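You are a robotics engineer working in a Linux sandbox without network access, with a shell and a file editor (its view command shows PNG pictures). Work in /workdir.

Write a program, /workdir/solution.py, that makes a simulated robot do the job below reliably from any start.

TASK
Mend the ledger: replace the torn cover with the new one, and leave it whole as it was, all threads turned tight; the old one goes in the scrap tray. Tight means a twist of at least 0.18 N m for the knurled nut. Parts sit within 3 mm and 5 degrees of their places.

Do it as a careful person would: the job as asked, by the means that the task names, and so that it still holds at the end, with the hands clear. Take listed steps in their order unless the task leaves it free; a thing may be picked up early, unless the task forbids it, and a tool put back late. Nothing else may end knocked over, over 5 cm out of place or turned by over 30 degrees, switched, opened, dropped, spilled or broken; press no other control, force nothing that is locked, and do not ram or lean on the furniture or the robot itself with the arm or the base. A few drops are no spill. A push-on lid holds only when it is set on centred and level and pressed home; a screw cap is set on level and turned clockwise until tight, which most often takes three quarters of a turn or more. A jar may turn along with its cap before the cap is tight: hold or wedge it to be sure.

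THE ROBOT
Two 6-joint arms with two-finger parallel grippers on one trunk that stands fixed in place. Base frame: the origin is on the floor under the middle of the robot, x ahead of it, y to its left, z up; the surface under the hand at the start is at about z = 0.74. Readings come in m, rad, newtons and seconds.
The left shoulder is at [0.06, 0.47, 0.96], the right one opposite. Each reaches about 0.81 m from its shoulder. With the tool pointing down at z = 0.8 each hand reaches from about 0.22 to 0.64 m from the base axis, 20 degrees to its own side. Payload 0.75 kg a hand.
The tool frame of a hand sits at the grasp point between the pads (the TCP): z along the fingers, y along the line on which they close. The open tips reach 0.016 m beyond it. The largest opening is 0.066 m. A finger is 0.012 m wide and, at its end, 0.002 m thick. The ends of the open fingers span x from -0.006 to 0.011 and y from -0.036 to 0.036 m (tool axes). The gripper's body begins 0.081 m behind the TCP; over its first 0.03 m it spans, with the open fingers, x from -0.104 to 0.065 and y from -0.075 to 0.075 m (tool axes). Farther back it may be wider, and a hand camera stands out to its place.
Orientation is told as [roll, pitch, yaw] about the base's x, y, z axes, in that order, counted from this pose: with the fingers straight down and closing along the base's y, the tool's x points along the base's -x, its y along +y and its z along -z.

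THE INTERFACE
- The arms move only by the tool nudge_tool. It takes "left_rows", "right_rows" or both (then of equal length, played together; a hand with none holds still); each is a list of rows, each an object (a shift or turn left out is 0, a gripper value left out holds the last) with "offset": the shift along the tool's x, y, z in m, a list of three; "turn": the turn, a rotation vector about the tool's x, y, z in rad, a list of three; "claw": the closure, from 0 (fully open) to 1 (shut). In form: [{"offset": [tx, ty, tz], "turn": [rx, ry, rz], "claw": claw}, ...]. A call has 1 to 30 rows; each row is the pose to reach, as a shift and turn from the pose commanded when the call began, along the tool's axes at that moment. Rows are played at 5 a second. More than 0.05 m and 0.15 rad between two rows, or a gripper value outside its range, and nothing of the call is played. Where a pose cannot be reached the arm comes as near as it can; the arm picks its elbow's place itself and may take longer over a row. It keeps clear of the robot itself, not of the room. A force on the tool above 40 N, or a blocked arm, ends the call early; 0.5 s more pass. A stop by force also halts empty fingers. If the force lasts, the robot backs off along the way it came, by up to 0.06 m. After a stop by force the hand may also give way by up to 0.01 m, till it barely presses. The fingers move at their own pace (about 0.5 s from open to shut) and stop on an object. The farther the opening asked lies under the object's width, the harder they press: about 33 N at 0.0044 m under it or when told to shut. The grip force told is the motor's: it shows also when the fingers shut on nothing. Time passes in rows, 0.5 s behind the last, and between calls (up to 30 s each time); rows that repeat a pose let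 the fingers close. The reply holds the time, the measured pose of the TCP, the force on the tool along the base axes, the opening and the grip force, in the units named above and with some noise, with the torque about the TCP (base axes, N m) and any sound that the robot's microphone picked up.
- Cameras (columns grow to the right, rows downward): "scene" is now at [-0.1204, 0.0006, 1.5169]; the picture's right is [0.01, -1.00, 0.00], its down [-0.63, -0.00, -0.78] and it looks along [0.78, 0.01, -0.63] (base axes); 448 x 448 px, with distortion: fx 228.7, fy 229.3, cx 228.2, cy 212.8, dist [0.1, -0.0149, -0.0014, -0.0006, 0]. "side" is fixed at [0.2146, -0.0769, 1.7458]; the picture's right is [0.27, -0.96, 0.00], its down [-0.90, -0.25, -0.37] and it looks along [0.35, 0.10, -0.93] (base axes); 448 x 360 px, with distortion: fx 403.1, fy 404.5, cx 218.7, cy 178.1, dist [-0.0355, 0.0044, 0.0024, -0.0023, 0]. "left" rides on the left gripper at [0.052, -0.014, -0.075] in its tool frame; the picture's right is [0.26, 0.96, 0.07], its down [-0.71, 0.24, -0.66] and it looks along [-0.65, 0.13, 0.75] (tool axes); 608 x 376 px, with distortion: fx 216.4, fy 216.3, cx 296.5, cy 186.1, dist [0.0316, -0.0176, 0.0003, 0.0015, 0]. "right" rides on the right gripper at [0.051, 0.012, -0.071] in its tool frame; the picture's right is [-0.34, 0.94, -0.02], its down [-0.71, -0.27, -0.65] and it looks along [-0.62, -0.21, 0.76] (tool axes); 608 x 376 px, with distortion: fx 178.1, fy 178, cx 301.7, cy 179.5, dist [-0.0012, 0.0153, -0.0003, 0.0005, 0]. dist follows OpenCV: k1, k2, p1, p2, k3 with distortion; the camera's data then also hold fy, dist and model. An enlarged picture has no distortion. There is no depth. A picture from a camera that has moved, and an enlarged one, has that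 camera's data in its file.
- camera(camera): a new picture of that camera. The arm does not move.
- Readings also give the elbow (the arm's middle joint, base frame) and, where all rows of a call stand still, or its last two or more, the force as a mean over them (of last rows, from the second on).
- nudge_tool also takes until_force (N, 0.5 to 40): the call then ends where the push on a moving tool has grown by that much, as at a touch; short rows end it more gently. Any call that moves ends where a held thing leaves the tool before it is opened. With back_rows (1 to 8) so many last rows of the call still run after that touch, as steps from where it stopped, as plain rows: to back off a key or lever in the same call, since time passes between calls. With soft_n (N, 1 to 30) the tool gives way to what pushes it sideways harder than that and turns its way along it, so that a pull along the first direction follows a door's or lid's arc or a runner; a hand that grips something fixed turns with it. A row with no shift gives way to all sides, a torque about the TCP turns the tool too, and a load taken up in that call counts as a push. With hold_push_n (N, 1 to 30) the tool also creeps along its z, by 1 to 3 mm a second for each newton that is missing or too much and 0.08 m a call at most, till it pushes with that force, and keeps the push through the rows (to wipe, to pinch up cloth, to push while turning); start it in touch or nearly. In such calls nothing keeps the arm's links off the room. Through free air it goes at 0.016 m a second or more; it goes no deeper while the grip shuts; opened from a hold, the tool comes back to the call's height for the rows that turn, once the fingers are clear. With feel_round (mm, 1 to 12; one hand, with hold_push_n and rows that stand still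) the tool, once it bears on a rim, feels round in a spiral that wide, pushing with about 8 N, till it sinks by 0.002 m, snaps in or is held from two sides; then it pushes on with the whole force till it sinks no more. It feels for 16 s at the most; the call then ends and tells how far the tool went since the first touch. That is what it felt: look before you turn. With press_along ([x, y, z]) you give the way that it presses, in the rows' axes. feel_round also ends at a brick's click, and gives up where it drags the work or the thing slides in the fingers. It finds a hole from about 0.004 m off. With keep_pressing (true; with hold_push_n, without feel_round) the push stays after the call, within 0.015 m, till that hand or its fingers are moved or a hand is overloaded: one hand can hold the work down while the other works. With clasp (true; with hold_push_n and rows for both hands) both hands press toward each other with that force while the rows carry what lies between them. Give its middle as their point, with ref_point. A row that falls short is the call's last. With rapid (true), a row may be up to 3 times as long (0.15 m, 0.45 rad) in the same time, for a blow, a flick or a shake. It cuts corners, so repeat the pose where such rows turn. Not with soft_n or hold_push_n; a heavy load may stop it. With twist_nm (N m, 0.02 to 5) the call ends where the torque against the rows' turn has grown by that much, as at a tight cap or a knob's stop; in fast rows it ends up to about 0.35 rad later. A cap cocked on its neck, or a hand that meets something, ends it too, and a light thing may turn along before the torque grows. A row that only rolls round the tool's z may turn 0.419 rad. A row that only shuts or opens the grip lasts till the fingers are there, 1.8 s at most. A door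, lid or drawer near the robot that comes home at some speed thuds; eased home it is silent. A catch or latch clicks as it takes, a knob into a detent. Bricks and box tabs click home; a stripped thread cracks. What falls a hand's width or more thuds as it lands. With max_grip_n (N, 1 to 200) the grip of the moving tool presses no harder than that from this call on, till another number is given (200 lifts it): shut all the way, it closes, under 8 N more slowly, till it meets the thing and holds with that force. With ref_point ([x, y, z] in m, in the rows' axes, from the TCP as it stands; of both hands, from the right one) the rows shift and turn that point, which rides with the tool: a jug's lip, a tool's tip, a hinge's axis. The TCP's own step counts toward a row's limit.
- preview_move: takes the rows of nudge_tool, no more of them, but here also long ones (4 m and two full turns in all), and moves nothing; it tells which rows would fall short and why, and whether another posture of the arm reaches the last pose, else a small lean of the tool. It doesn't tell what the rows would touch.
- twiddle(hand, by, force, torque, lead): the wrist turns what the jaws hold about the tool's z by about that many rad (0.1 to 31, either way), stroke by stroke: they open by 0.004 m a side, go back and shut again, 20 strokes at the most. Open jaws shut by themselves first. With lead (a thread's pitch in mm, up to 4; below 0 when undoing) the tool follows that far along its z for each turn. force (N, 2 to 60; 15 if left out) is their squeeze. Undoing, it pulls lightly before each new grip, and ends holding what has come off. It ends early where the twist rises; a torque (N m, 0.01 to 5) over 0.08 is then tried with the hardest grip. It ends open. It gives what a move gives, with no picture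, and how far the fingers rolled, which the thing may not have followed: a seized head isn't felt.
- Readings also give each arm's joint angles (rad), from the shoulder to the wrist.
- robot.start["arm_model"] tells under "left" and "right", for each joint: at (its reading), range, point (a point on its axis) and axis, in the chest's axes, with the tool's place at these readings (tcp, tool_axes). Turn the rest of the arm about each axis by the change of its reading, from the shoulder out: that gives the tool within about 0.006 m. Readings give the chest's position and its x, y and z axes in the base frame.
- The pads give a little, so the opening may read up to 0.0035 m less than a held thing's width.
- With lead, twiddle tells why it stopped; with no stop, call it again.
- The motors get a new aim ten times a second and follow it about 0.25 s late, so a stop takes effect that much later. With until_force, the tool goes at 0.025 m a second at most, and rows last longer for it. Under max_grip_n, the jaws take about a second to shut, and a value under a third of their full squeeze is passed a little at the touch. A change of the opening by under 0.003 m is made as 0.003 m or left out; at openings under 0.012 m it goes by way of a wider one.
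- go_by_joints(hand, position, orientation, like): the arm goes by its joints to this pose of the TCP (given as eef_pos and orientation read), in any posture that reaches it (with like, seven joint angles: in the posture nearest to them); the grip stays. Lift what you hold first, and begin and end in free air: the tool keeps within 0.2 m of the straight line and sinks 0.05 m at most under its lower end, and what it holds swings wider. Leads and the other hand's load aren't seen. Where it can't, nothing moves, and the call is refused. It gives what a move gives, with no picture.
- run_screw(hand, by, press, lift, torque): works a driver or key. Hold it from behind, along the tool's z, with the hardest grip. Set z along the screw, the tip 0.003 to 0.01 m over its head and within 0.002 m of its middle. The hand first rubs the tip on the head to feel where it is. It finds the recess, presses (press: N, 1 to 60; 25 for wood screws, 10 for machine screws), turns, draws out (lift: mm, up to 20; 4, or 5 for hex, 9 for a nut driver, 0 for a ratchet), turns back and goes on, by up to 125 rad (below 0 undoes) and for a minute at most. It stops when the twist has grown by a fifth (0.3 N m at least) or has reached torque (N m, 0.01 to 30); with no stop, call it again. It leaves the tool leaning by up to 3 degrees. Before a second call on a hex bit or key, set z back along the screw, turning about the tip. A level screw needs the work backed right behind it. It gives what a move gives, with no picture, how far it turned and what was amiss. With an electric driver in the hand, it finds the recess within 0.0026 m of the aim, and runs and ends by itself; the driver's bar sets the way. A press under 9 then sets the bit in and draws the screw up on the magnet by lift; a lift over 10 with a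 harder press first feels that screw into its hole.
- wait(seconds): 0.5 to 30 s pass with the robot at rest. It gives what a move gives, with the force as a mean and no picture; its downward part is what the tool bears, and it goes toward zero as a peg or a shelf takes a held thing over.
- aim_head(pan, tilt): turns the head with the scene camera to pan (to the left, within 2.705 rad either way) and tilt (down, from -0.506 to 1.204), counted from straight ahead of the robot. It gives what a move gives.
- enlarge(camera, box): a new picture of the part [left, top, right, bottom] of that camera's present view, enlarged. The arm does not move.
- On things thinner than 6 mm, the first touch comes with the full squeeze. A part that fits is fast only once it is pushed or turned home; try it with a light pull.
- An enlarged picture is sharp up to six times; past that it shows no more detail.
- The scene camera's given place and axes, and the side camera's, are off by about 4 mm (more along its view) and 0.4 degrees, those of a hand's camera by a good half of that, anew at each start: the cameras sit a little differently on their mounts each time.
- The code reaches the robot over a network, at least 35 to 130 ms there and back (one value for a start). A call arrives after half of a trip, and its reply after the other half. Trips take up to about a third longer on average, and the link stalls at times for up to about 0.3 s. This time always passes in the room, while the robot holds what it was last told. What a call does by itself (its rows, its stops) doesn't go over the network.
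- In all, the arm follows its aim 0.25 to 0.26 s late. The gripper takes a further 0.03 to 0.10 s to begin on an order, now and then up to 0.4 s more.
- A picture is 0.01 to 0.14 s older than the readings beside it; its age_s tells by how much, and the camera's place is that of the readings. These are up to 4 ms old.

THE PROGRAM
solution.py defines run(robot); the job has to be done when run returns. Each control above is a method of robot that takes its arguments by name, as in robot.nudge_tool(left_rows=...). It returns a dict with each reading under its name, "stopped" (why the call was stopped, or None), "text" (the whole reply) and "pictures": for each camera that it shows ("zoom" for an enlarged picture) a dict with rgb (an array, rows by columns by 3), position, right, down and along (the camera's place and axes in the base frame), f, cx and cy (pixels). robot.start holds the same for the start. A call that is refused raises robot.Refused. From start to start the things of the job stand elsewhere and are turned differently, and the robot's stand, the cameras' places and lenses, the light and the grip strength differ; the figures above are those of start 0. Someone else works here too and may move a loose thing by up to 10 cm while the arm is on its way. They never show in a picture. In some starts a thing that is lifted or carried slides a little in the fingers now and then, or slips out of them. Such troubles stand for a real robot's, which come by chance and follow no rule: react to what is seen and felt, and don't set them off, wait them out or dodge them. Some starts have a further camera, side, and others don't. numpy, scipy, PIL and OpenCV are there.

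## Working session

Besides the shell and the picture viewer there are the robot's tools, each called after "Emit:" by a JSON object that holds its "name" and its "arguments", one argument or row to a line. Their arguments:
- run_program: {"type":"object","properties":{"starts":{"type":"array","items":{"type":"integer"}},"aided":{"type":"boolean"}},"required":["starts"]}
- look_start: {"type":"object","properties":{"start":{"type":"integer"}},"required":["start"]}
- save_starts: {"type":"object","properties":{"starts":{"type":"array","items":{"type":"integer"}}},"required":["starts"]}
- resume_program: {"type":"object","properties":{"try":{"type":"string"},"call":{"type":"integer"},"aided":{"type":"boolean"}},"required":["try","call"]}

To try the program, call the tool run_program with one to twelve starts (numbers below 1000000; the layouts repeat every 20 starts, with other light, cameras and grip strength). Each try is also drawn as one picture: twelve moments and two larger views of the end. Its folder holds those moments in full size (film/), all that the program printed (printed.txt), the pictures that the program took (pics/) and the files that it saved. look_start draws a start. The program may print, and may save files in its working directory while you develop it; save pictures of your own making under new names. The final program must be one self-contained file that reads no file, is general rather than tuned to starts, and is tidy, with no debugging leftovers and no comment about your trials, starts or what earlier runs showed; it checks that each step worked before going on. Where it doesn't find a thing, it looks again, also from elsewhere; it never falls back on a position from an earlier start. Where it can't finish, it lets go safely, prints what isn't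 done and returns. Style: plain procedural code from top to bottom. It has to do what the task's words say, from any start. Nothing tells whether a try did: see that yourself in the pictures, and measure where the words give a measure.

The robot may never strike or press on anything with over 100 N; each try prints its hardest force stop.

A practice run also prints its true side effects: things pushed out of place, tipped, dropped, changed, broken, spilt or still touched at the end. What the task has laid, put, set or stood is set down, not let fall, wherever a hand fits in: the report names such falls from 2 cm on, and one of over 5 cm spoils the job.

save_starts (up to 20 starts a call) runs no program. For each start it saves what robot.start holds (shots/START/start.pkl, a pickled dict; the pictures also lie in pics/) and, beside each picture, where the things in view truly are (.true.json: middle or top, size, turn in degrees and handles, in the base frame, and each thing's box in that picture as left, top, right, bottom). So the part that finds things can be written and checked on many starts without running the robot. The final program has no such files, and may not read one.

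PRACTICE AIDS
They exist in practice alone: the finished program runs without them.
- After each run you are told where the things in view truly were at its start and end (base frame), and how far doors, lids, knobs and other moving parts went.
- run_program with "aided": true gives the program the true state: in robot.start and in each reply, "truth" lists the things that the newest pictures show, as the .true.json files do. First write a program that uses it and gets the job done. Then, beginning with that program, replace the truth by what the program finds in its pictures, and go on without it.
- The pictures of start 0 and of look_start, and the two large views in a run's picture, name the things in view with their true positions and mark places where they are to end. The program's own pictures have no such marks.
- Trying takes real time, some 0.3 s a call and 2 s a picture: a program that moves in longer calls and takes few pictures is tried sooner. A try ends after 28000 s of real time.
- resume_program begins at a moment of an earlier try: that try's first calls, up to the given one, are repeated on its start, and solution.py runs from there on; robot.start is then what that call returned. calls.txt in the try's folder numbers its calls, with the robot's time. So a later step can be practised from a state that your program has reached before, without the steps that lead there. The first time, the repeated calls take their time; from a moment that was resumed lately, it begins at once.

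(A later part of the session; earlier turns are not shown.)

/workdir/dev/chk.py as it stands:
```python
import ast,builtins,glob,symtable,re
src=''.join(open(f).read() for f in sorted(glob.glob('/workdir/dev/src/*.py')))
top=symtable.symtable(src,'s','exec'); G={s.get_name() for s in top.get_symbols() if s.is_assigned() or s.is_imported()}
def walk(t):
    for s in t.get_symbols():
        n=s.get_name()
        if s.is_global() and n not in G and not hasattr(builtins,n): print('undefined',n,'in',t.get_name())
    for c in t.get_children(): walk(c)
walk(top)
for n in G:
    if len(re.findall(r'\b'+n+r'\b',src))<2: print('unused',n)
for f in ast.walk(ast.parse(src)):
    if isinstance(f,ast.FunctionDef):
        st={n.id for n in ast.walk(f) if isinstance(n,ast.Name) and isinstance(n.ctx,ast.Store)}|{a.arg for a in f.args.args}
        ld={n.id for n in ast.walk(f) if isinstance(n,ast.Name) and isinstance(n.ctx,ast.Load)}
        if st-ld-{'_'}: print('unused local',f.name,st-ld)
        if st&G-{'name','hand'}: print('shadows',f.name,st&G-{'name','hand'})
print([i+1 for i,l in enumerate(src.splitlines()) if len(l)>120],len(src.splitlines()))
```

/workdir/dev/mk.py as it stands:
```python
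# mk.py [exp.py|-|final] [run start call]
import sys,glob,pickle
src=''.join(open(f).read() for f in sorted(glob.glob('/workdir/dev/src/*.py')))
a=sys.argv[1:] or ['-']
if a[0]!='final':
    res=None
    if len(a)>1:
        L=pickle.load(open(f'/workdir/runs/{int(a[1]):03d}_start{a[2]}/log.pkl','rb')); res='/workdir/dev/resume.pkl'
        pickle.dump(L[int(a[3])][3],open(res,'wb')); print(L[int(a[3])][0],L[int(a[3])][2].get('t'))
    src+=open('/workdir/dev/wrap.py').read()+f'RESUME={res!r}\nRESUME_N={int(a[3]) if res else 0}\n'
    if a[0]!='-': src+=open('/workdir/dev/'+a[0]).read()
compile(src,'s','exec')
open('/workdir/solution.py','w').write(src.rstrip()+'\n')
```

```bash
cd /workdir/dev; cat src/l_job.py src/k_covers.py
```

```text
# ---------------------------------------------------------------- the job

def take_stock(robot):
    """See afresh where the ledger, the tray and the parts that wait on the table are."""
    overview(robot)
    find_ledger(robot)
    find_tray(robot)
    if "new" not in book:
        find(robot, {"new": at()}, book, rise=0.001, lean=0)
        if gap_to("ledger", place["ledger"], footprint("new", place["new"])).min() < -0.004:
            place.update({name: tipped(place["ledger"], 0.024) @ on_ledger(name) for name in book})
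    for name in ("nut0", "nut1"):
        if name not in book:
            find_nut(name)
            if not lies_handy(name):
                in_doubt.add(name)


def put_ledger_back(robot):
    """Return the ledger to where it lay, if the work has taken it away from there."""
    take_stock(robot)
    off = inv(table["home"] @ at(*COVER_MIDDLE)) @ place["ledger"] @ at(*COVER_MIDDLE)
    if norm(off[:2, 3]) < 0.025 and abs(yaw_of(off)) < 0.25:
        return True
    shift_ledger(robot, table["home"])
    return False


# Each step looks first, acts if need be, and tells whether its part of the job is done.
# Both nuts press on one stack, so tightening one eases the other: they get a second round.
STEPS = [("finding the ledger and the new cover", ready_right), ("finding the scrap tray", ready_left),
         ("making room", make_room),
         ("taking the first nut off", take_nut_off, "nut0"), ("taking the second nut off", take_nut_off, "nut1"),
         ("scrapping the torn cover", scrap_torn_cover), ("fitting the new cover", fit_new_cover),
         ("screwing the first nut tight", put_nut_on, "nut0"), ("screwing the second nut tight", put_nut_on, "nut1"),
         ("retightening the first nut", put_nut_on, "nut0"), ("retightening the second nut", put_nut_on, "nut1"),
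         ("putting the ledger back in its place", put_ledger_back)]


def regain(robot, keep=None):
    """After a mishap, lay down what is still held, except for one thing, and draw the empty hands back."""
    for hand in SHOULDER:
        if hand in held and has_grip(hand, held[hand][0]):
            withdraw(robot, hand)
            travel(robot, hand, hand_pose(hand))
            if held[hand][0] == keep:
                continue
            lay_aside(robot, hand)
        let_go(robot, hand, SPINE_OPENING)
        if hand_pose(hand)[2, 3] < table["height"] + 0.15:
            glide(robot, hand, hand_pose(hand) @ at(z=-0.04), pace=0.01)
    return True


def attempt(robot, step, *arguments):
    try:
        return step(robot, *arguments)
    except (Trouble, robot.Refused, ValueError, cv2.error) as trouble:
        print(f"Setback: {trouble}")
        return None


def see_through(robot, step, *arguments):
    """Repeat a step till it is done; give up after many tries, or once the hands have met something three times."""
    knocks.clear()
    for _ in range(16):
        done = attempt(robot, step, *arguments)
        if done is None:
            in_doubt.update(arguments)
            if not attempt(robot, regain, "torn"):
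                attempt(robot, regain, "torn")
        if done or len(knocks) >= 3:
            break
    return done


def run(robot):
    readings.update(robot.start)
    command.update({hand: read_pose(hand) for hand in SHOULDER})
    for number, (_, *step) in enumerate(STEPS):
        if not see_through(robot, *step):
            print("Not done: " + ", ".join(label for label, *_ in STEPS[number:]))
            break
    attempt(robot, regain)
    held.clear()
    attempt(robot, regain)
    for hand in SHOULDER:
        attempt(robot, park, hand)


# ---------------------------------------------------------------- the covers

PITCHES = (0.0, 0.15, 0.3, 0.5)
END_GRASP = (0.06, 0.5)
LOOSE = {"doubt": 0.007, "rise": 0.007, "lean": 0.03, "widest": 3}
NUT_REACH = 0.555


def spine_grasp(hand, cover, back, pitch):
    """A hand's pose across a cover's spine, shifted and leaning back toward the end nearer to its shoulder."""
    turn = np.pi * (cover[:2, 0] @ (cover[:2, 3] - SHOULDER[hand][:2]) < 0)
    height = 0.005 + 0.016 * np.cos(pitch) + 0.009 * np.sin(pitch)
    return cover @ about(z=turn) @ at(-back, 0, height) @ about(y=-pitch) @ DOWN


def least_pitch(hand, name, *poses):
    """The least lean at which a hand reaches the middle of a cover's spine in all these poses."""
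    for pitch in PITCHES:
        if all(overreach(hand, raised(spine_grasp(hand, pose, 0, pitch))) < 0 for pose in poses):
            return pitch
    raise Trouble(f"the {LABELS[name]} is out of reach")


def easy_grasp(name):
    """The right hand's plainest grasp on a loose cover that is in reach and has room beside the ledger, or None."""
    grasps = [(back, pitch) for back in (0.0, 0.025, -0.025) for pitch in PITCHES]
    for grasp in sorted(grasps, key=lambda grasp: abs(grasp[0]) + 0.2 * grasp[1]):
        pose = spine_grasp("right", place[name], *grasp)
        if gap_to("ledger", place["ledger"], pose[:3, 3]) > FINGER_ROOM and overreach("right", raised(pose)) < 0:
            return grasp
    return None


def take_cover(robot, hand, name, back, pitch, **doubts):
    set_opening(robot, hand, SPINE_OPENING)
    move_over(robot, hand, spine_grasp(hand, place[name], back, pitch) @ at(z=-0.07))
    look(robot, hand, book if name in book else [name], **doubts)
    pose = spine_grasp(hand, place[name], back, pitch)
    seen = place[name]
    glide(robot, hand, pose @ at(z=-0.03), pose @ at(z=-0.002), pace=0.008)
    settle(robot, hand, pose, 0.0015)
    grip(robot, hand, name)
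    held[hand] = (name, inv(hand_pose(hand)) @ seen)


def see_cover_held(robot, hand):
    """See how a cover lies in the fingers."""
    name, view = held[hand][0], steady_view(robot, hand)
    ways = freedom(hand_pose(hand) @ at(z=0.01), (0.003, 0.001, 0.002), (0.02, 0.04, 0.02))
    places, share = best_fit(view, [name], ways, 3)
    if share < 0.48:
        raise Trouble(f"the {LABELS[name]} has shifted in the fingers")
    accept(places)
    note_grip(hand, name)


def tipped(pose, angle):
    """The pose of a cover or of the ledger with its spine raised about the free edge."""
    width = 0.144 * size["ledger"][1]
    return pose @ at(y=width) @ about(x=-angle) @ at(y=-width)


def shift_ledger(robot, goal):
    """Drag the ledger to a pose by its cover's spine, which is eased off the table if both nuts hold it."""
    cover, ease = book[1], 0.06 * (book[2:] == ["nut0", "nut1"])
    take_cover(robot, "right", cover, 0, least_pitch("right", "ledger", place[cover], goal @ on_ledger(cover)))
    first, last, down = (holding_at("right", pose @ on_ledger(cover)) for pose in
                         (tipped(on_table(place["ledger"]), ease), tipped(goal, ease), tipped(goal, ease / 6)))
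    del held["right"]
    glide(robot, "right", first, pace=0.003, push=100 * ease * UP)
    glide(robot, "right", last, pace=0.004, push=100 * ease * UP + 2 * unit(last[:3, 3] - first[:3, 3]))
    glide(robot, "right", down, pace=0.003)
    let_go(robot, "right", SPINE_OPENING)


def draw_near(robot, nut):
    """Drag the ledger back if a nut's post has got beyond the right hand's reach; tells whether it had."""
    if reach_of("right", (place["ledger"] @ on_ledger(nut))[:3, 3]) < NUT_REACH + 0.012:
        return False
    others = [(name, pose, 0.005) for name, pose in place.items() if name not in book]
    shift_ledger(robot, free_pose("right", "ledger", others, NUT_REACH - 0.013))
    return True


def slide_new_cover(robot, grasp, kept_free):
    """Tip the new cover, so that what lies on it slides off, and draw it along the table to a free place."""
    goal = free_pose("right", "new", neighbours("new") + [("ledger", pose, 0.025) for pose in kept_free], 0.54)
    take_cover(robot, "right", "new", *grasp)
    start = on_table(place["new"])
    path = [tipped(start, 0.2), tipped(between(start, goal, 0.3), 0.34), tipped(goal, 0.34), tipped(goal, 0.07)]
    glide(robot, "right", *(holding_at("right", at(z=-0.003) @ pose) for pose in path), pace=0.008)
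    touch_down(robot, "right", holding_at("right", goal))
    let_go(robot, "right", SPINE_OPENING)


def make_room(robot):
    """Get the new cover clear of the ledger, and both within the right hand's reach."""
    take_stock(robot)
    map_room()
    tray = ("tray", place["tray"], 0.005)
    far = max(reach_of("right", place[nut][:3, 3]) for nut in book[2:]) > NUT_REACH
    goal = free_pose("right", "ledger", [tray], NUT_REACH - 0.013) if far else place["ledger"]
    body = footprint("new", place["new"])
    gaps = [gap_to("ledger", pose, body).min() for pose in (place["ledger"], goal)]
    grasp = easy_grasp("new")
    if grasp is None:
        fingers = ("tip0", place["new"], FINGER_ROOM + 0.002)
        shift_ledger(robot, free_pose("right", "ledger", [tray, fingers], 0.65))
    elif min(gaps) < 0.003 or grasp != (0, 0):
        beyond = [place["ledger"] @ at(x, 0.16) for x in (-0.2, 0, 0.2) if gaps[0] < 0]
        slide_new_cover(robot, grasp, [goal] + beyond)
    elif far:
        shift_ledger(robot, goal)
    else:
        return True
    return False


def lift_cover(robot, hand):
    """Lift the cover in a hand straight up and level it; if it catches on something, lay it back."""
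    name, low = held[hand][0], hand_pose(hand)
    lying = place[name]
    glide(robot, hand, at(z=0.04) @ low, pace=0.005)
    see_cover_held(robot, hand)
    if tilt_of(inv(lying) @ place[name]) > 0.12:
        glide(robot, hand, at(z=0.003) @ low, pace=0.005)
        let_go(robot, hand, SPINE_OPENING)
        raise Trouble(f"the {LABELS[name]} catches on something")
    glide(robot, hand, holding_at(hand, at(z=0.085) @ on_table(place[name])), pace=0.008)
    see_cover_held(robot, hand)


def fetch_torn_cover(robot):
    """Take the loose torn cover: by its middle if it may hang on a post, else near an end."""
    posts = np.array([place[post][:3, 3] for post in book[1:]])
    if gap_to("torn", place["torn"], posts).min() < 0.015:
        hand, grasp = "right", (0, least_pitch("right", "torn", place["torn"]))
    elif overreach("right", raised(spine_grasp("right", place["torn"], *END_GRASP))) < 0:
        hand, grasp = "right", END_GRASP
    else:
        hand, grasp = "left", (0.04, least_pitch("left", "torn", place["torn"]))
    take_cover(robot, hand, "torn", *grasp, **LOOSE)
    lift_cover(robot, hand)


def change_grasp(robot):
    """Lay the torn cover on the pages, clear of the posts, and take it near an end, which leaves the other free."""
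    pose = holding_at("right", place["ledger"] @ on_ledger("torn") @ at(y=0.052))
    glide(robot, "right", at(z=0.05) @ pose, at(z=0.02) @ pose, pace=0.01)
    touch_down(robot, "right", pose)
    let_go(robot, "right", SPINE_OPENING)
    take_cover(robot, "right", "torn", *END_GRASP, rise=0.001, lean=0.01)
    lift_cover(robot, "right")


def hand_over(robot):
    """Pass the torn cover from the right hand to the left."""
    if abs(inv(held["right"][1])[0, 3]) < 0.045:
        change_grasp(robot)
    way = np.sign(-held["right"][1][0, 0])
    meeting = at(0.48, 0, table["height"] + 0.09) @ about(z=way * np.pi / 2)
    move_over(robot, "right", holding_at("right", meeting))
    see_cover_held(robot, "right")
    take_cover(robot, "left", "torn", 0.075, 0.5, rise=0.004, lean=0.02)
    let_go(robot, "right", SPINE_OPENING)
    glide(robot, "right", hand_pose("right") @ at(z=-0.07))
    park(robot, "right")


def lay_in_tray(robot):
    """Lay the torn cover from the left hand on the tray's floor, with room for a finger beside the spine."""
    in_doubt.add("torn")
    see_cover_held(robot, "left")
    tray = place["tray"]
    turn = about(z=np.pi * (held["left"][1][0, 0] * tray[:3, 0] @ (tray[:3, 3] - SHOULDER["left"]) > 0))
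    spare = 0.218 * size["tray"][1] - 0.16 * size["torn"][1]
    inside = turn @ at(0, np.clip(0.036 - spare / 2, 0, spare / 2 - 0.007) - 0.064 * size["torn"][1], 0.004)
    move_over(robot, "left", holding_at("left", tray @ inside @ at(0.03, 0.11, 0.08)))
    if not sees(robot, "left", ["tray"]):
        survey(robot)
        find_tray(robot)
    see_cover_held(robot, "left")
    pose = holding_at("left", place["tray"] @ inside)
    glide(robot, "left", at(z=0.075) @ pose, at(z=0.045) @ pose, pace=0.012)
    touch_down(robot, "left", pose)
    let_go(robot, "left", opening("left") + 0.007)
    in_doubt.discard("torn")


def scrap_torn_cover(robot):
    """Lift the torn cover off the posts by its middle, where it can't cock on them, and lay it in the tray."""
    if "torn" in book:
        take_stock(robot)
        take_cover(robot, "right", "torn", 0, least_pitch("right", "torn", place["torn"]))
        book[:] = ["ledger", "post0", "post1"]
        place.update(post0=place.pop("tip0"), post1=place.pop("tip1"))
        lift_cover(robot, "right")
    else:
        overview(robot)
        find_tray(robot)
    if not held:
        leeway = 0.04 if find_cover(robot, "torn") else 0.003
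        if "torn" not in in_doubt and gap_to("tray", place["tray"], footprint("torn", place["torn"])).max() < leeway:
            return True
        in_doubt.discard("torn")
        fetch_torn_cover(robot)
    if "right" in held:
        hand_over(robot)
    lay_in_tray(robot)
    return False


def see_post(robot, post):
    move_over(robot, "right", within_reach("right", facing("right", place[post][:3, 3] + 0.06 * UP)))
    see_brass(robot, post, 0.005)
    return place[post][:3, 3]


def lower_new_cover(robot):
    """Lower the new cover over the two posts."""
    set_opening(robot, "right", FULL_OPENING)
    first, last = (see_post(robot, post) for post in ("post0", "post1"))
    bed = at(*(first + last) / 2 - SPINE_TOP * size["new"][0] * UP) @ about(z=np.arctan2(*(last - first)[1::-1]))
    place.update(ledger=bed @ inv(on_ledger("new")), post0=at(*first))
    take_cover(robot, "right", "new", 0, least_pitch("right", "new", place["new"], bed))
    for _ in range(4):
        move_over(robot, "right", holding_at("right", bed @ at(-0.04, 0.038, 0.045)))
        before = place["post0"][:3, 3]
        see_cover_held(robot, "right")
        see_brass(robot, "post0")
        bed = at(*place["post0"][:3, 3] - before) @ bed
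        seat = holding_at("right", bed)
        glide(robot, "right", at(z=0.04) @ seat, at(z=0.033) @ seat, pace=0.008)
        settle(robot, "right", at(z=0.031) @ seat)
        circle_down(robot, seat, 0.027, 0.0225, 0.003, 0.012)
        creep(robot, "right", at(z=-0.008) @ hand_pose("right"))
        if miss_of("right", seat)[2] > -0.018:
            break
    else:
        raise Trouble("the new cover doesn't go over the posts")
    touch_down(robot, "right", at(*-miss_of("right", seat)[:2]) @ seat)
    if miss_of("right", seat)[2] < -0.003:
        see_cover_held(robot, "right")
        if place["new"][2, 3] - bed[2, 3] > 0.003:
            raise Trouble("the new cover sticks on the posts")
    let_go(robot, "right", SPINE_OPENING)


def fit_new_cover(robot):
    """Put the new cover on the ledger; if it lies on something, lay it on the table first."""
    overview(robot)
    if not find_cover(robot, "new"):
        take_cover(robot, "right", "new", 0, least_pitch("right", "new", place["new"]), **LOOSE)
        lift_cover(robot, "right")
        lay_aside(robot, "right")
        return False
    find_ledger(robot)
    lower_new_cover(robot)
    book[:] = ["ledger", "new", "tip0", "tip1"]
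    del place["post0"], place["post1"]
    place.update({name: on_table(place["new"]) @ on_ledger(name) for name in book})
    return True
```

```bash
cd /workdir/dev; python mk.py final; python chk.py; cp ../solution.py final_v3.py; cp -r src src_bak62; wc ../solution.py; head -30 ../solution.py
```

```text
unused run
[] 1997
 1997 10982 89178 ../solution.py
"""Mend the ledger: swap its torn cover for the new one and screw it shut again.

Poses are 4 x 4 matrices in the base frame. The frame of a cover and of the
ledger lies under the middle of the spine, with x along the spine, y toward the
free edge of the board and z up.
"""
import cv2
import numpy as np
from scipy.linalg import expm
from scipy.optimize import least_squares
from scipy.spatial.transform import Rotation

UP = np.array([0.0, 0.0, 1.0])


# ---------------------------------------------------------------- geometry

def pose_of(shift=(0, 0, 0), turn=(0, 0, 0)):
    pose = np.eye(4)
    pose[:3, :3] = cv2.Rodrigues(np.array(turn, float))[0]
    pose[:3, 3] = shift
    return pose


def at(x=0.0, y=0.0, z=0.0):
    return pose_of((x, y, z))


def about(x=0.0, y=0.0, z=0.0):
    return pose_of(turn=(x, y, z))
```

Emit:
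{"name": "run_program", "arguments": {
  "starts": [3,330,331,332,333,334,335,336,337,338,339]
}}

```text
start 3: the program ran to its end; ended at 1316 s after 969 calls; force stops 0; side effects: none; picture: runs/063_start3/film.png
truly, at the start (base frame, m): back board middle [0.493, -0.123, 0.775], turned -76.0 degrees; page section middle [0.494, -0.125, 0.754], turned -76.0 degrees; page section middle [0.494, -0.125, 0.763], turned -76.0 degrees; new cover middle [0.497, -0.22, 0.749], turned -69.0 degrees; knurled nut middle [0.446, -0.203, 0.802], turned -76.0 degrees; knurled nut middle [0.573, -0.172, 0.802], turned -76.0 degrees; torn cover middle [0.493, -0.123, 0.786], turned -76.0 degrees; scrap tray top [0.462, 0.215, 0.745], turned -71.0 degrees; scrap tray middle [0.462, 0.215, 0.758], turned -71.0 degrees
truly, at the end (base frame, m): back board middle [0.495, -0.127, 0.771], turned -77.0 degrees; page section middle [0.496, -0.128, 0.75], turned -77.0 degrees; page section middle [0.496, -0.128, 0.759], turned -77.0 degrees; page section middle [0.496, -0.128, 0.769], turned -77.0 degrees; new cover middle [0.495, -0.126, 0.782], turned -77.0 degrees; knurled nut middle [0.447, -0.207, 0.798], turned 129.0 degrees; knurled nut middle [0.574, -0.176, 0.798], turned 160.0 degrees; torn cover middle [0.464, 0.206, 0.753], turned 109.0 degrees; scrap tray top [0.462, 0.215, 0.745], turned -71.0 degrees; guide card middle [0.332, 0.578, 0.794], turned -84.0 degrees; guide card middle [0.328, 0.613, 0.794], turned -84.0 degrees; guide card middle [0.324, 0.649, 0.794], turned -84.0 degrees; guide card middle [0.32, 0.685, 0.794], turned -84.0 degrees; guide card middle [0.316, 0.72, 0.794], turned -84.0 degrees; guide stand middle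 [0.32, 0.686, 0.754], turned -84.0 degrees; guide card middle [0.312, 0.756, 0.794], turned -84.0 degrees
Setback: the right hand was stopped: stopped in row 4 (right hand): the held thing left the tool; the commanded pose is now the measured one
Setback: the first nut isn't where it should be

start 330: the program ran to its end; ended at 1227 s after 890 calls; force stops 0; side effects: none; picture: runs/063_start330/film.png
truly, at the start (base frame, m): back board middle [0.497, -0.111, 0.767], turned -98.0 degrees; page section middle [0.497, -0.112, 0.748], turned -98.0 degrees; page section middle [0.497, -0.112, 0.757], turned -98.0 degrees; page section middle [0.497, -0.112, 0.765], turned -98.0 degrees; new cover middle [0.476, -0.186, 0.744], turned -111.0 degrees; knurled nut middle [0.429, -0.163, 0.793], turned 135.0 degrees; knurled nut middle [0.548, -0.179, 0.794], turned 121.0 degrees; torn cover middle [0.497, -0.111, 0.777], turned -98.0 degrees; scrap tray top [0.547, 0.135, 0.74], turned 172.0 degrees; scrap tray middle [0.547, 0.135, 0.755], turned 172.0 degrees
truly, at the end (base frame, m): back board middle [0.499, -0.109, 0.763], turned -98.0 degrees; page section middle [0.498, -0.11, 0.744], turned -98.0 degrees; page section middle [0.498, -0.11, 0.753], turned -98.0 degrees; page section middle [0.498, -0.11, 0.761], turned -98.0 degrees; new cover middle [0.499, -0.11, 0.773], turned -98.0 degrees; knurled nut middle [0.431, -0.161, 0.788], turned -85.0 degrees; knurled nut middle [0.55, -0.178, 0.788], turned -108.0 degrees; torn cover middle [0.54, 0.144, 0.748], turned -8.0 degrees; scrap tray top [0.547, 0.135, 0.74], turned 172.0 degrees; guide card middle [0.357, 0.678, 0.79], turned -87.0 degrees; guide card middle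 [0.355, 0.715, 0.79], turned -87.0 degrees; guide card middle [0.352, 0.751, 0.79], turned -87.0 degrees; grooved shelf middle [0.464, -0.637, 0.755], turned -87.0 degrees; guide card middle [0.35, 0.788, 0.79], turned -87.0 degrees; partition middle [0.619, -0.55, 0.82], turned -87.0 degrees; guide stand middle [0.35, 0.789, 0.749], turned -87.0 degrees
Setback: the right hand was stopped: stopped in row 6 (right hand): the held thing left the tool; the commanded pose is now the measured one

start 331: the program ran to its end; ended at 1466 s after 1064 calls; force stops 0; side effects: none; picture: runs/063_start331/film.png
truly, at the start (base frame, m): back board middle [0.452, 0.029, 0.775], turned -85.0 degrees; page section middle [0.452, 0.027, 0.754], turned -85.0 degrees; page section middle [0.452, 0.027, 0.764], turned -85.0 degrees; page section middle [0.452, 0.027, 0.773], turned -85.0 degrees; new cover middle [0.461, -0.142, 0.754], turned -85.0 degrees; knurled nut middle [0.392, -0.043, 0.805], turned 179.0 degrees; knurled nut middle [0.523, -0.032, 0.803], turned -85.0 degrees; torn cover middle [0.452, 0.029, 0.787], turned -85.0 degrees; scrap tray top [0.553, 0.345, 0.75], turned -81.0 degrees; scrap tray middle [0.553, 0.345, 0.764], turned -81.0 degrees; leaflet middle [0.808, -0.133, 0.881], turned -89.0 degrees
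truly, at the end (base frame, m): back board middle [0.449, 0.027, 0.775], turned -85.0 degrees; page section middle [0.45, 0.026, 0.754], turned -85.0 degrees; page section middle [0.45, 0.026, 0.764], turned -85.0 degrees; page section middle [0.45, 0.026, 0.773], turned -85.0 degrees; new cover middle [0.45, 0.027, 0.787], turned -85.0 degrees; knurled nut middle [0.389, -0.045, 0.803], turned -71.0 degrees; knurled nut middle [0.521, -0.034, 0.803], turned -12.0 degrees; torn cover middle [0.556, 0.33, 0.758], turned 100.0 degrees; scrap tray top [0.553, 0.345, 0.75], turned -81.0 degrees; guide card middle [0.407, 0.589, 0.795], turned -94.0 degrees; guide card middle [0.409, 0.622, 0.795], turned -94.0 degrees; guide card middle [0.412, 0.656, 0.795], turned -94.0 degrees; guide card middle [0.414, 0.69, 0.795], turned -94.0 degrees; guide card middle [0.417, 0.724, 0.795], turned -94.0 degrees; guide stand middle [0.414, 0.691, 0.758], turned -94.0 degrees; partition middle [0.542, -0.641, 0.828], turned -91.0 degrees
Setback: the right hand was stopped: stopped in row 13 (right hand): the held thing left the tool; the commanded pose is now the measured one
Setback: the right hand was stopped: stopped in row 10 (right hand): the held thing left the tool; the commanded pose is now the measured one

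start 332: the program ran to its end; ended at 1360 s after 1008 calls; force stops 0; side effects: none; picture: runs/063_start332/film.png
truly, at the start (base frame, m): back board middle [0.453, -0.012, 0.767], turned -103.0 degrees; page section middle [0.452, -0.013, 0.748], turned -103.0 degrees; page section middle [0.452, -0.013, 0.757], turned -103.0 degrees; page section middle [0.452, -0.013, 0.765], turned -103.0 degrees; new cover middle [0.408, -0.293, 0.748], turned -93.0 degrees; knurled nut middle [0.38, -0.057, 0.792], turned -103.0 degrees; knurled nut middle [0.497, -0.085, 0.793], turned -158.0 degrees; torn cover middle [0.453, -0.012, 0.777], turned -103.0 degrees; scrap tray top [0.511, 0.241, 0.744], turned -98.0 degrees; scrap tray middle [0.511, 0.241, 0.759], turned -98.0 degrees
truly, at the end (base frame, m): back board middle [0.454, -0.013, 0.767], turned -103.0 degrees; page section middle [0.454, -0.014, 0.748], turned -103.0 degrees; page section middle [0.454, -0.014, 0.757], turned -103.0 degrees; page section middle [0.454, -0.014, 0.765], turned -103.0 degrees; new cover middle [0.454, -0.014, 0.777], turned -103.0 degrees; knurled nut middle [0.382, -0.059, 0.792], turned -97.0 degrees; knurled nut middle [0.499, -0.086, 0.792], turned -120.0 degrees; torn cover middle [0.51, 0.239, 0.752], turned 83.0 degrees; scrap tray top [0.511, 0.241, 0.744], turned -98.0 degrees; guide card middle [0.382, 0.578, 0.797], turned -93.0 degrees; guide card middle [0.384, 0.617, 0.797], turned -93.0 degrees; guide card middle [0.386, 0.656, 0.797], turned -93.0 degrees; guide card middle [0.388, 0.695, 0.797], turned -93.0 degrees; guide card middle [0.39, 0.734, 0.797], turned -93.0 degrees; partition middle [0.513, -0.668, 0.823], turned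 -93.0 degrees; guide stand middle [0.388, 0.695, 0.754], turned -93.0 degrees

start 333: the program ran to its end; ended at 1414 s after 1012 calls; force stops 0; side effects: none; picture: runs/063_start333/film.png
truly, at the start (base frame, m): back board middle [0.421, -0.034, 0.772], turned -76.0 degrees; page section middle [0.422, -0.035, 0.752], turned -76.0 degrees; page section middle [0.422, -0.035, 0.761], turned -76.0 degrees; page section middle [0.422, -0.035, 0.77], turned -76.0 degrees; new cover middle [0.56, -0.306, 0.752], turned -76.0 degrees; knurled nut middle [0.376, -0.11, 0.798], turned -76.0 degrees; knurled nut middle [0.497, -0.081, 0.799], turned 78.0 degrees; torn cover middle [0.421, -0.034, 0.783], turned -76.0 degrees; scrap tray top [0.407, 0.254, 0.747], turned -88.0 degrees; scrap tray middle [0.407, 0.254, 0.76], turned -88.0 degrees; leaflet middle [0.73, 0.048, 0.873], turned -87.0 degrees
truly, at the end (base frame, m): back board middle [0.421, -0.036, 0.772], turned -76.0 degrees; page section middle [0.421, -0.037, 0.752], turned -76.0 degrees; page section middle [0.421, -0.037, 0.761], turned -76.0 degrees; page section middle [0.421, -0.037, 0.77], turned -76.0 degrees; new cover middle [0.422, -0.035, 0.783], turned -76.0 degrees; knurled nut middle [0.375, -0.113, 0.798], turned 154.0 degrees; knurled nut middle [0.497, -0.083, 0.798], turned -85.0 degrees; torn cover middle [0.409, 0.248, 0.755], turned 92.0 degrees; scrap tray top [0.407, 0.254, 0.747], turned -88.0 degrees; guide card middle [0.289, 0.517, 0.793], turned -115.0 degrees; guide card middle [0.303, 0.547, 0.793], turned -115.0 degrees; guide card middle [0.318, 0.577, 0.793], turned -115.0 degrees; guide card middle [0.332, 0.607, 0.793], turned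 -115.0 degrees; guide card middle [0.346, 0.638, 0.793], turned -115.0 degrees; guide stand middle [0.332, 0.609, 0.756], turned -115.0 degrees; guide card middle [0.36, 0.668, 0.793], turned -115.0 degrees

start 334: the program ran to its end; ended at 1332 s after 993 calls; force stops 0; side effects: none; picture: runs/063_start334/film.png
truly, at the start (base frame, m): back board middle [0.423, -0.015, 0.779], turned -103.0 degrees; page section middle [0.423, -0.016, 0.76], turned -103.0 degrees; page section middle [0.423, -0.016, 0.769], turned -103.0 degrees; new cover middle [0.457, -0.093, 0.756], turned -92.0 degrees; knurled nut middle [0.353, -0.059, 0.805], turned 12.0 degrees; knurled nut middle [0.466, -0.086, 0.803], turned -103.0 degrees; torn cover middle [0.423, -0.015, 0.789], turned -103.0 degrees; scrap tray top [0.554, 0.24, 0.753], turned -112.0 degrees; scrap tray middle [0.554, 0.24, 0.767], turned -112.0 degrees
truly, at the end (base frame, m): back board middle [0.398, -0.022, 0.775], turned -113.0 degrees; page section middle [0.398, -0.022, 0.757], turned -113.0 degrees; page section middle [0.398, -0.022, 0.765], turned -113.0 degrees; page section middle [0.398, -0.022, 0.774], turned -113.0 degrees; new cover middle [0.399, -0.022, 0.785], turned -113.0 degrees; knurled nut middle [0.322, -0.053, 0.8], turned 117.0 degrees; knurled nut middle [0.429, -0.098, 0.8], turned -10.0 degrees; torn cover middle [0.551, 0.233, 0.76], turned 68.0 degrees; scrap tray top [0.554, 0.24, 0.753], turned -112.0 degrees; grooved shelf middle [0.423, -0.646, 0.769], turned -95.0 degrees; guide card middle [0.502, 0.645, 0.802], turned -94.0 degrees; guide card middle [0.505, 0.681, 0.802], turned -94.0 degrees; guide card middle [0.508, 0.717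, 0.802], turned -94.0 degrees; partition middle [0.597, -0.613, 0.832], turned -94.0 degrees; guide card middle [0.511, 0.753, 0.802], turned -94.0 degrees; partition middle [0.643, -0.616, 0.832], turned -94.0 degrees

start 335: the program ran to its end; ended at 1374 s after 1016 calls; force stops 0; side effects: none; picture: runs/063_start335/film.png
truly, at the start (base frame, m): back board middle [0.467, -0.163, 0.76], turned -142.0 degrees; page section middle [0.465, -0.165, 0.741], turned -142.0 degrees; page section middle [0.465, -0.164, 0.75], turned -142.0 degrees; page section middle [0.465, -0.164, 0.758], turned -142.0 degrees; new cover middle [0.446, -0.294, 0.738], turned -104.0 degrees; knurled nut middle [0.383, -0.154, 0.785], turned 51.0 degrees; knurled nut middle [0.456, -0.246, 0.786], turned -142.0 degrees; torn cover middle [0.467, -0.163, 0.77], turned -142.0 degrees; scrap tray top [0.525, 0.177, 0.735], turned -102.0 degrees; scrap tray middle [0.525, 0.177, 0.748], turned -102.0 degrees; partition middle [0.531, -0.655, 0.814], turned -96.0 degrees; partition middle [0.577, -0.66, 0.814], turned -96.0 degrees; grooved shelf middle [0.363, -0.714, 0.75], turned -96.0 degrees
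truly, at the end (base frame, m): back board middle [0.453, -0.176, 0.757], turned -148.0 degrees; page section middle [0.452, -0.176, 0.738], turned -148.0 degrees; page section middle [0.452, -0.176, 0.747], turned -147.0 degrees; page section middle [0.452, -0.176, 0.755], turned -147.0 degrees; new cover middle [0.454, -0.175, 0.767], turned -147.0 degrees; knurled nut middle [0.371, -0.158, 0.782], turned -9.0 degrees; knurled nut middle [0.434, -0.257, 0.782], turned 125.0 degrees; torn cover middle [0.525, 0.178, 0.742], turned -102.0 degrees; scrap tray top [0.525, 0.177, 0.735], turned -102.0 degrees; guide card middle [0.464, 0.609, 0.781], turned -96.0 degrees; guide card middle [0.467, 0.643, 0.781], turned -96.0 degrees; guide card middle [0.471, 0.677, 0.781], turned -96.0 degrees; partition middle [0.531, -0.655, 0.814], turned -96.0 degrees; grooved shelf middle [0.363, -0.714, 0.75], turned -96.0 degrees; guide card middle [0.474, 0.711, 0.781], turned -96.0 degrees; partition middle [0.577, -0.66, 0.814], turned -96.0 degrees
Setback: the first nut isn't where it should be

start 336: the program ran to its end; ended at 1074 s after 792 calls; force stops 0; side effects: none; picture: runs/063_start336/film.png
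truly, at the start (base frame, m): back board middle [0.449, -0.043, 0.778], turned -105.0 degrees; page section middle [0.449, -0.045, 0.757], turned -105.0 degrees; page section middle [0.449, -0.045, 0.767], turned -105.0 degrees; page section middle [0.449, -0.045, 0.776], turned -105.0 degrees; new cover middle [0.456, -0.226, 0.754], turned -84.0 degrees; knurled nut middle [0.368, -0.09, 0.807], turned -105.0 degrees; knurled nut middle [0.495, -0.124, 0.808], turned 59.0 degrees; torn cover middle [0.449, -0.043, 0.789], turned -105.0 degrees; scrap tray top [0.449, 0.289, 0.75], turned -98.0 degrees; scrap tray middle [0.449, 0.289, 0.764], turned -98.0 degrees
truly, at the end (base frame, m): back board middle [0.445, -0.052, 0.776], turned -107.0 degrees; page section middle [0.444, -0.053, 0.755], turned -107.0 degrees; page section middle [0.444, -0.053, 0.764], turned -107.0 degrees; page section middle [0.444, -0.053, 0.774], turned -107.0 degrees; new cover middle [0.445, -0.052, 0.787], turned -107.0 degrees; knurled nut middle [0.363, -0.096, 0.804], turned 178.0 degrees; knurled nut middle [0.488, -0.135, 0.804], turned -17.0 degrees; torn cover middle [0.452, 0.283, 0.759], turned 82.0 degrees; scrap tray top [0.449, 0.289, 0.75], turned -98.0 degrees; guide card middle [0.336, 0.541, 0.8], turned -63.0 degrees; guide card middle [0.319, 0.574, 0.8], turned -63.0 degrees; guide card middle [0.353, 0.508, 0.8], turned -63.0 degrees; guide card middle [0.303, 0.607, 0.8], turned -63.0 degrees; guide card middle [0.286, 0.64, 0.8], turned -63.0 degrees; guide card middle [0.27, 0.673, 0.8], turned -63.0 degrees; guide stand middle [0.302, 0.608, 0.759], turned -63.0 degrees

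start 337: the program ran to its end; ended at 1374 s after 1014 calls; force stops 0; side effects: none; picture: runs/063_start337/film.png
truly, at the start (base frame, m): back board middle [0.515, -0.082, 0.765], turned -97.0 degrees; page section middle [0.515, -0.084, 0.746], turned -97.0 degrees; page section middle [0.515, -0.084, 0.755], turned -97.0 degrees; page section middle [0.515, -0.084, 0.764], turned -97.0 degrees; new cover middle [0.612, -0.277, 0.745], turned -67.0 degrees; knurled nut middle [0.445, -0.137, 0.793], turned -38.0 degrees; knurled nut middle [0.569, -0.153, 0.792], turned -97.0 degrees; torn cover middle [0.515, -0.082, 0.776], turned -97.0 degrees; scrap tray top [0.518, 0.233, 0.741], turned -61.0 degrees; scrap tray middle [0.518, 0.233, 0.755], turned -61.0 degrees
truly, at the end (base frame, m): back board middle [0.518, -0.083, 0.765], turned -97.0 degrees; page section middle [0.517, -0.085, 0.746], turned -97.0 degrees; page section middle [0.517, -0.085, 0.755], turned -97.0 degrees; page section middle [0.517, -0.084, 0.764], turned -96.0 degrees; new cover middle [0.518, -0.083, 0.776], turned -97.0 degrees; knurled nut middle [0.448, -0.139, 0.792], turned -15.0 degrees; knurled nut middle [0.572, -0.153, 0.792], turned -85.0 degrees; torn cover middle [0.522, 0.221, 0.749], turned 119.0 degrees; scrap tray top [0.518, 0.233, 0.741], turned -61.0 degrees; guide card middle [0.424, 0.595, 0.787], turned -90.0 degrees; guide card middle [0.424, 0.629, 0.787], turned -90.0 degrees; guide card middle [0.424, 0.662, 0.787], turned -90.0 degrees; guide card middle [0.424, 0.696, 0.787], turned -90.0 degrees; guide card middle [0.424, 0.73, 0.787], turned -90.0 degrees; guide stand middle [0.424, 0.697, 0.749], turned -90.0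 degrees; guide card middle [0.424, 0.764, 0.787], turned -90.0 degrees
Setback: the right hand was stopped: stopped in row 7 (right hand): the held thing left the tool; the commanded pose is now the measured one
Setback: the right hand was stopped: stopped in row 8 (right hand): the held thing left the tool; the commanded pose is now the measured one
Setback: the first nut isn't where it should be

start 338: the program ran to its end; ended at 1397 s after 1050 calls; force stops 0; side effects: none; picture: runs/063_start338/film.png
truly, at the start (base frame, m): back board middle [0.478, -0.204, 0.763], turned -116.0 degrees; page section middle [0.477, -0.206, 0.744], turned -116.0 degrees; page section middle [0.477, -0.205, 0.753], turned -116.0 degrees; page section middle [0.477, -0.205, 0.762], turned -116.0 degrees; new cover middle [0.51, -0.333, 0.74], turned -120.0 degrees; knurled nut middle [0.395, -0.233, 0.792], turned -116.0 degrees; knurled nut middle [0.507, -0.286, 0.793], turned 131.0 degrees; torn cover middle [0.478, -0.203, 0.774], turned -116.0 degrees; scrap tray top [0.465, 0.159, 0.736], turned -119.0 degrees; scrap tray middle [0.465, 0.159, 0.749], turned -119.0 degrees; partition middle [0.474, -0.743, 0.815], turned -96.0 degrees; partition middle [0.519, -0.748, 0.815], turned -96.0 degrees
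truly, at the end (base frame, m): back board middle [0.464, -0.216, 0.76], turned -120.0 degrees; page section middle [0.463, -0.216, 0.74], turned -120.0 degrees; page section middle [0.463, -0.216, 0.749], turned -120.0 degrees; page section middle [0.463, -0.216, 0.758], turned -120.0 degrees; new cover middle [0.465, -0.216, 0.771], turned -120.0 degrees; knurled nut middle [0.38, -0.24, 0.786], turned 153.0 degrees; knurled nut middle [0.487, -0.301, 0.786], turned 49.0 degrees; torn cover middle [0.461, 0.157, 0.744], turned 61.0 degrees; scrap tray top [0.465, 0.159, 0.736], turned -119.0 degrees; guide card middle [0.402, 0.512, 0.787], turned -96.0 degrees; guide card middle [0.406, 0.549, 0.787], turned -96.0 degrees; guide card middle [0.409, 0.586, 0.787], turned -96.0 degrees; guide card middle [0.413, 0.624, 0.787], turned -96.0 degrees; guide card middle [0.417, 0.661, 0.787], turned -96.0 degrees; guide stand middle [0.413, 0.625, 0.745], turned -96.0 degrees; guide card middle [0.42, 0.698, 0.787], turned -96.0 degrees

start 339: the program ran to its end; ended at 1249 s after 918 calls; force stops 0; side effects: none; picture: runs/063_start339/film.png
truly, at the start (base frame, m): back board middle [0.423, 0.062, 0.772], turned -93.0 degrees; page section middle [0.423, 0.061, 0.752], turned -93.0 degrees; page section middle [0.423, 0.061, 0.761], turned -93.0 degrees; page section middle [0.423, 0.061, 0.77], turned -93.0 degrees; new cover middle [0.58, -0.249, 0.752], turned -83.0 degrees; knurled nut middle [0.358, 0.004, 0.8], turned 123.0 degrees; knurled nut middle [0.481, -0.004, 0.799], turned -169.0 degrees; torn cover middle [0.423, 0.062, 0.783], turned -93.0 degrees; scrap tray top [0.481, 0.324, 0.748], turned -84.0 degrees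; scrap tray middle [0.481, 0.324, 0.76], turned -84.0 degrees
truly, at the end (base frame, m): back board middle [0.424, 0.059, 0.772], turned -94.0 degrees; page section middle [0.423, 0.057, 0.752], turned -94.0 degrees; page section middle [0.423, 0.057, 0.761], turned -94.0 degrees; page section middle [0.423, 0.057, 0.77], turned -94.0 degrees; new cover middle [0.424, 0.059, 0.783], turned -94.0 degrees; knurled nut middle [0.358, 0.0, 0.798], turned -122.0 degrees; knurled nut middle [0.481, -0.008, 0.798], turned -56.0 degrees; torn cover middle [0.485, 0.322, 0.756], turned 96.0 degrees; scrap tray top [0.481, 0.324, 0.748], turned -84.0 degrees; guide card middle [0.464, 0.59, 0.8], turned -102.0 degrees; guide card middle [0.472, 0.628, 0.8], turned -102.0 degrees; grooved shelf middle [0.356, -0.696, 0.765], turned -107.0 degrees; partition middle [0.534, -0.617, 0.827], turned -95.0 degrees; guide card middle [0.48, 0.665, 0.8], turned -102.0 degrees; guide card middle [0.488, 0.702, 0.8], turned -102.0 degrees; partition middle [0.58, -0.621, 0.827], turned -95.0 degrees
Setback: the right hand was stopped: stopped in row 25 (right hand): the held thing left the tool; the commanded pose is now the measured one
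```

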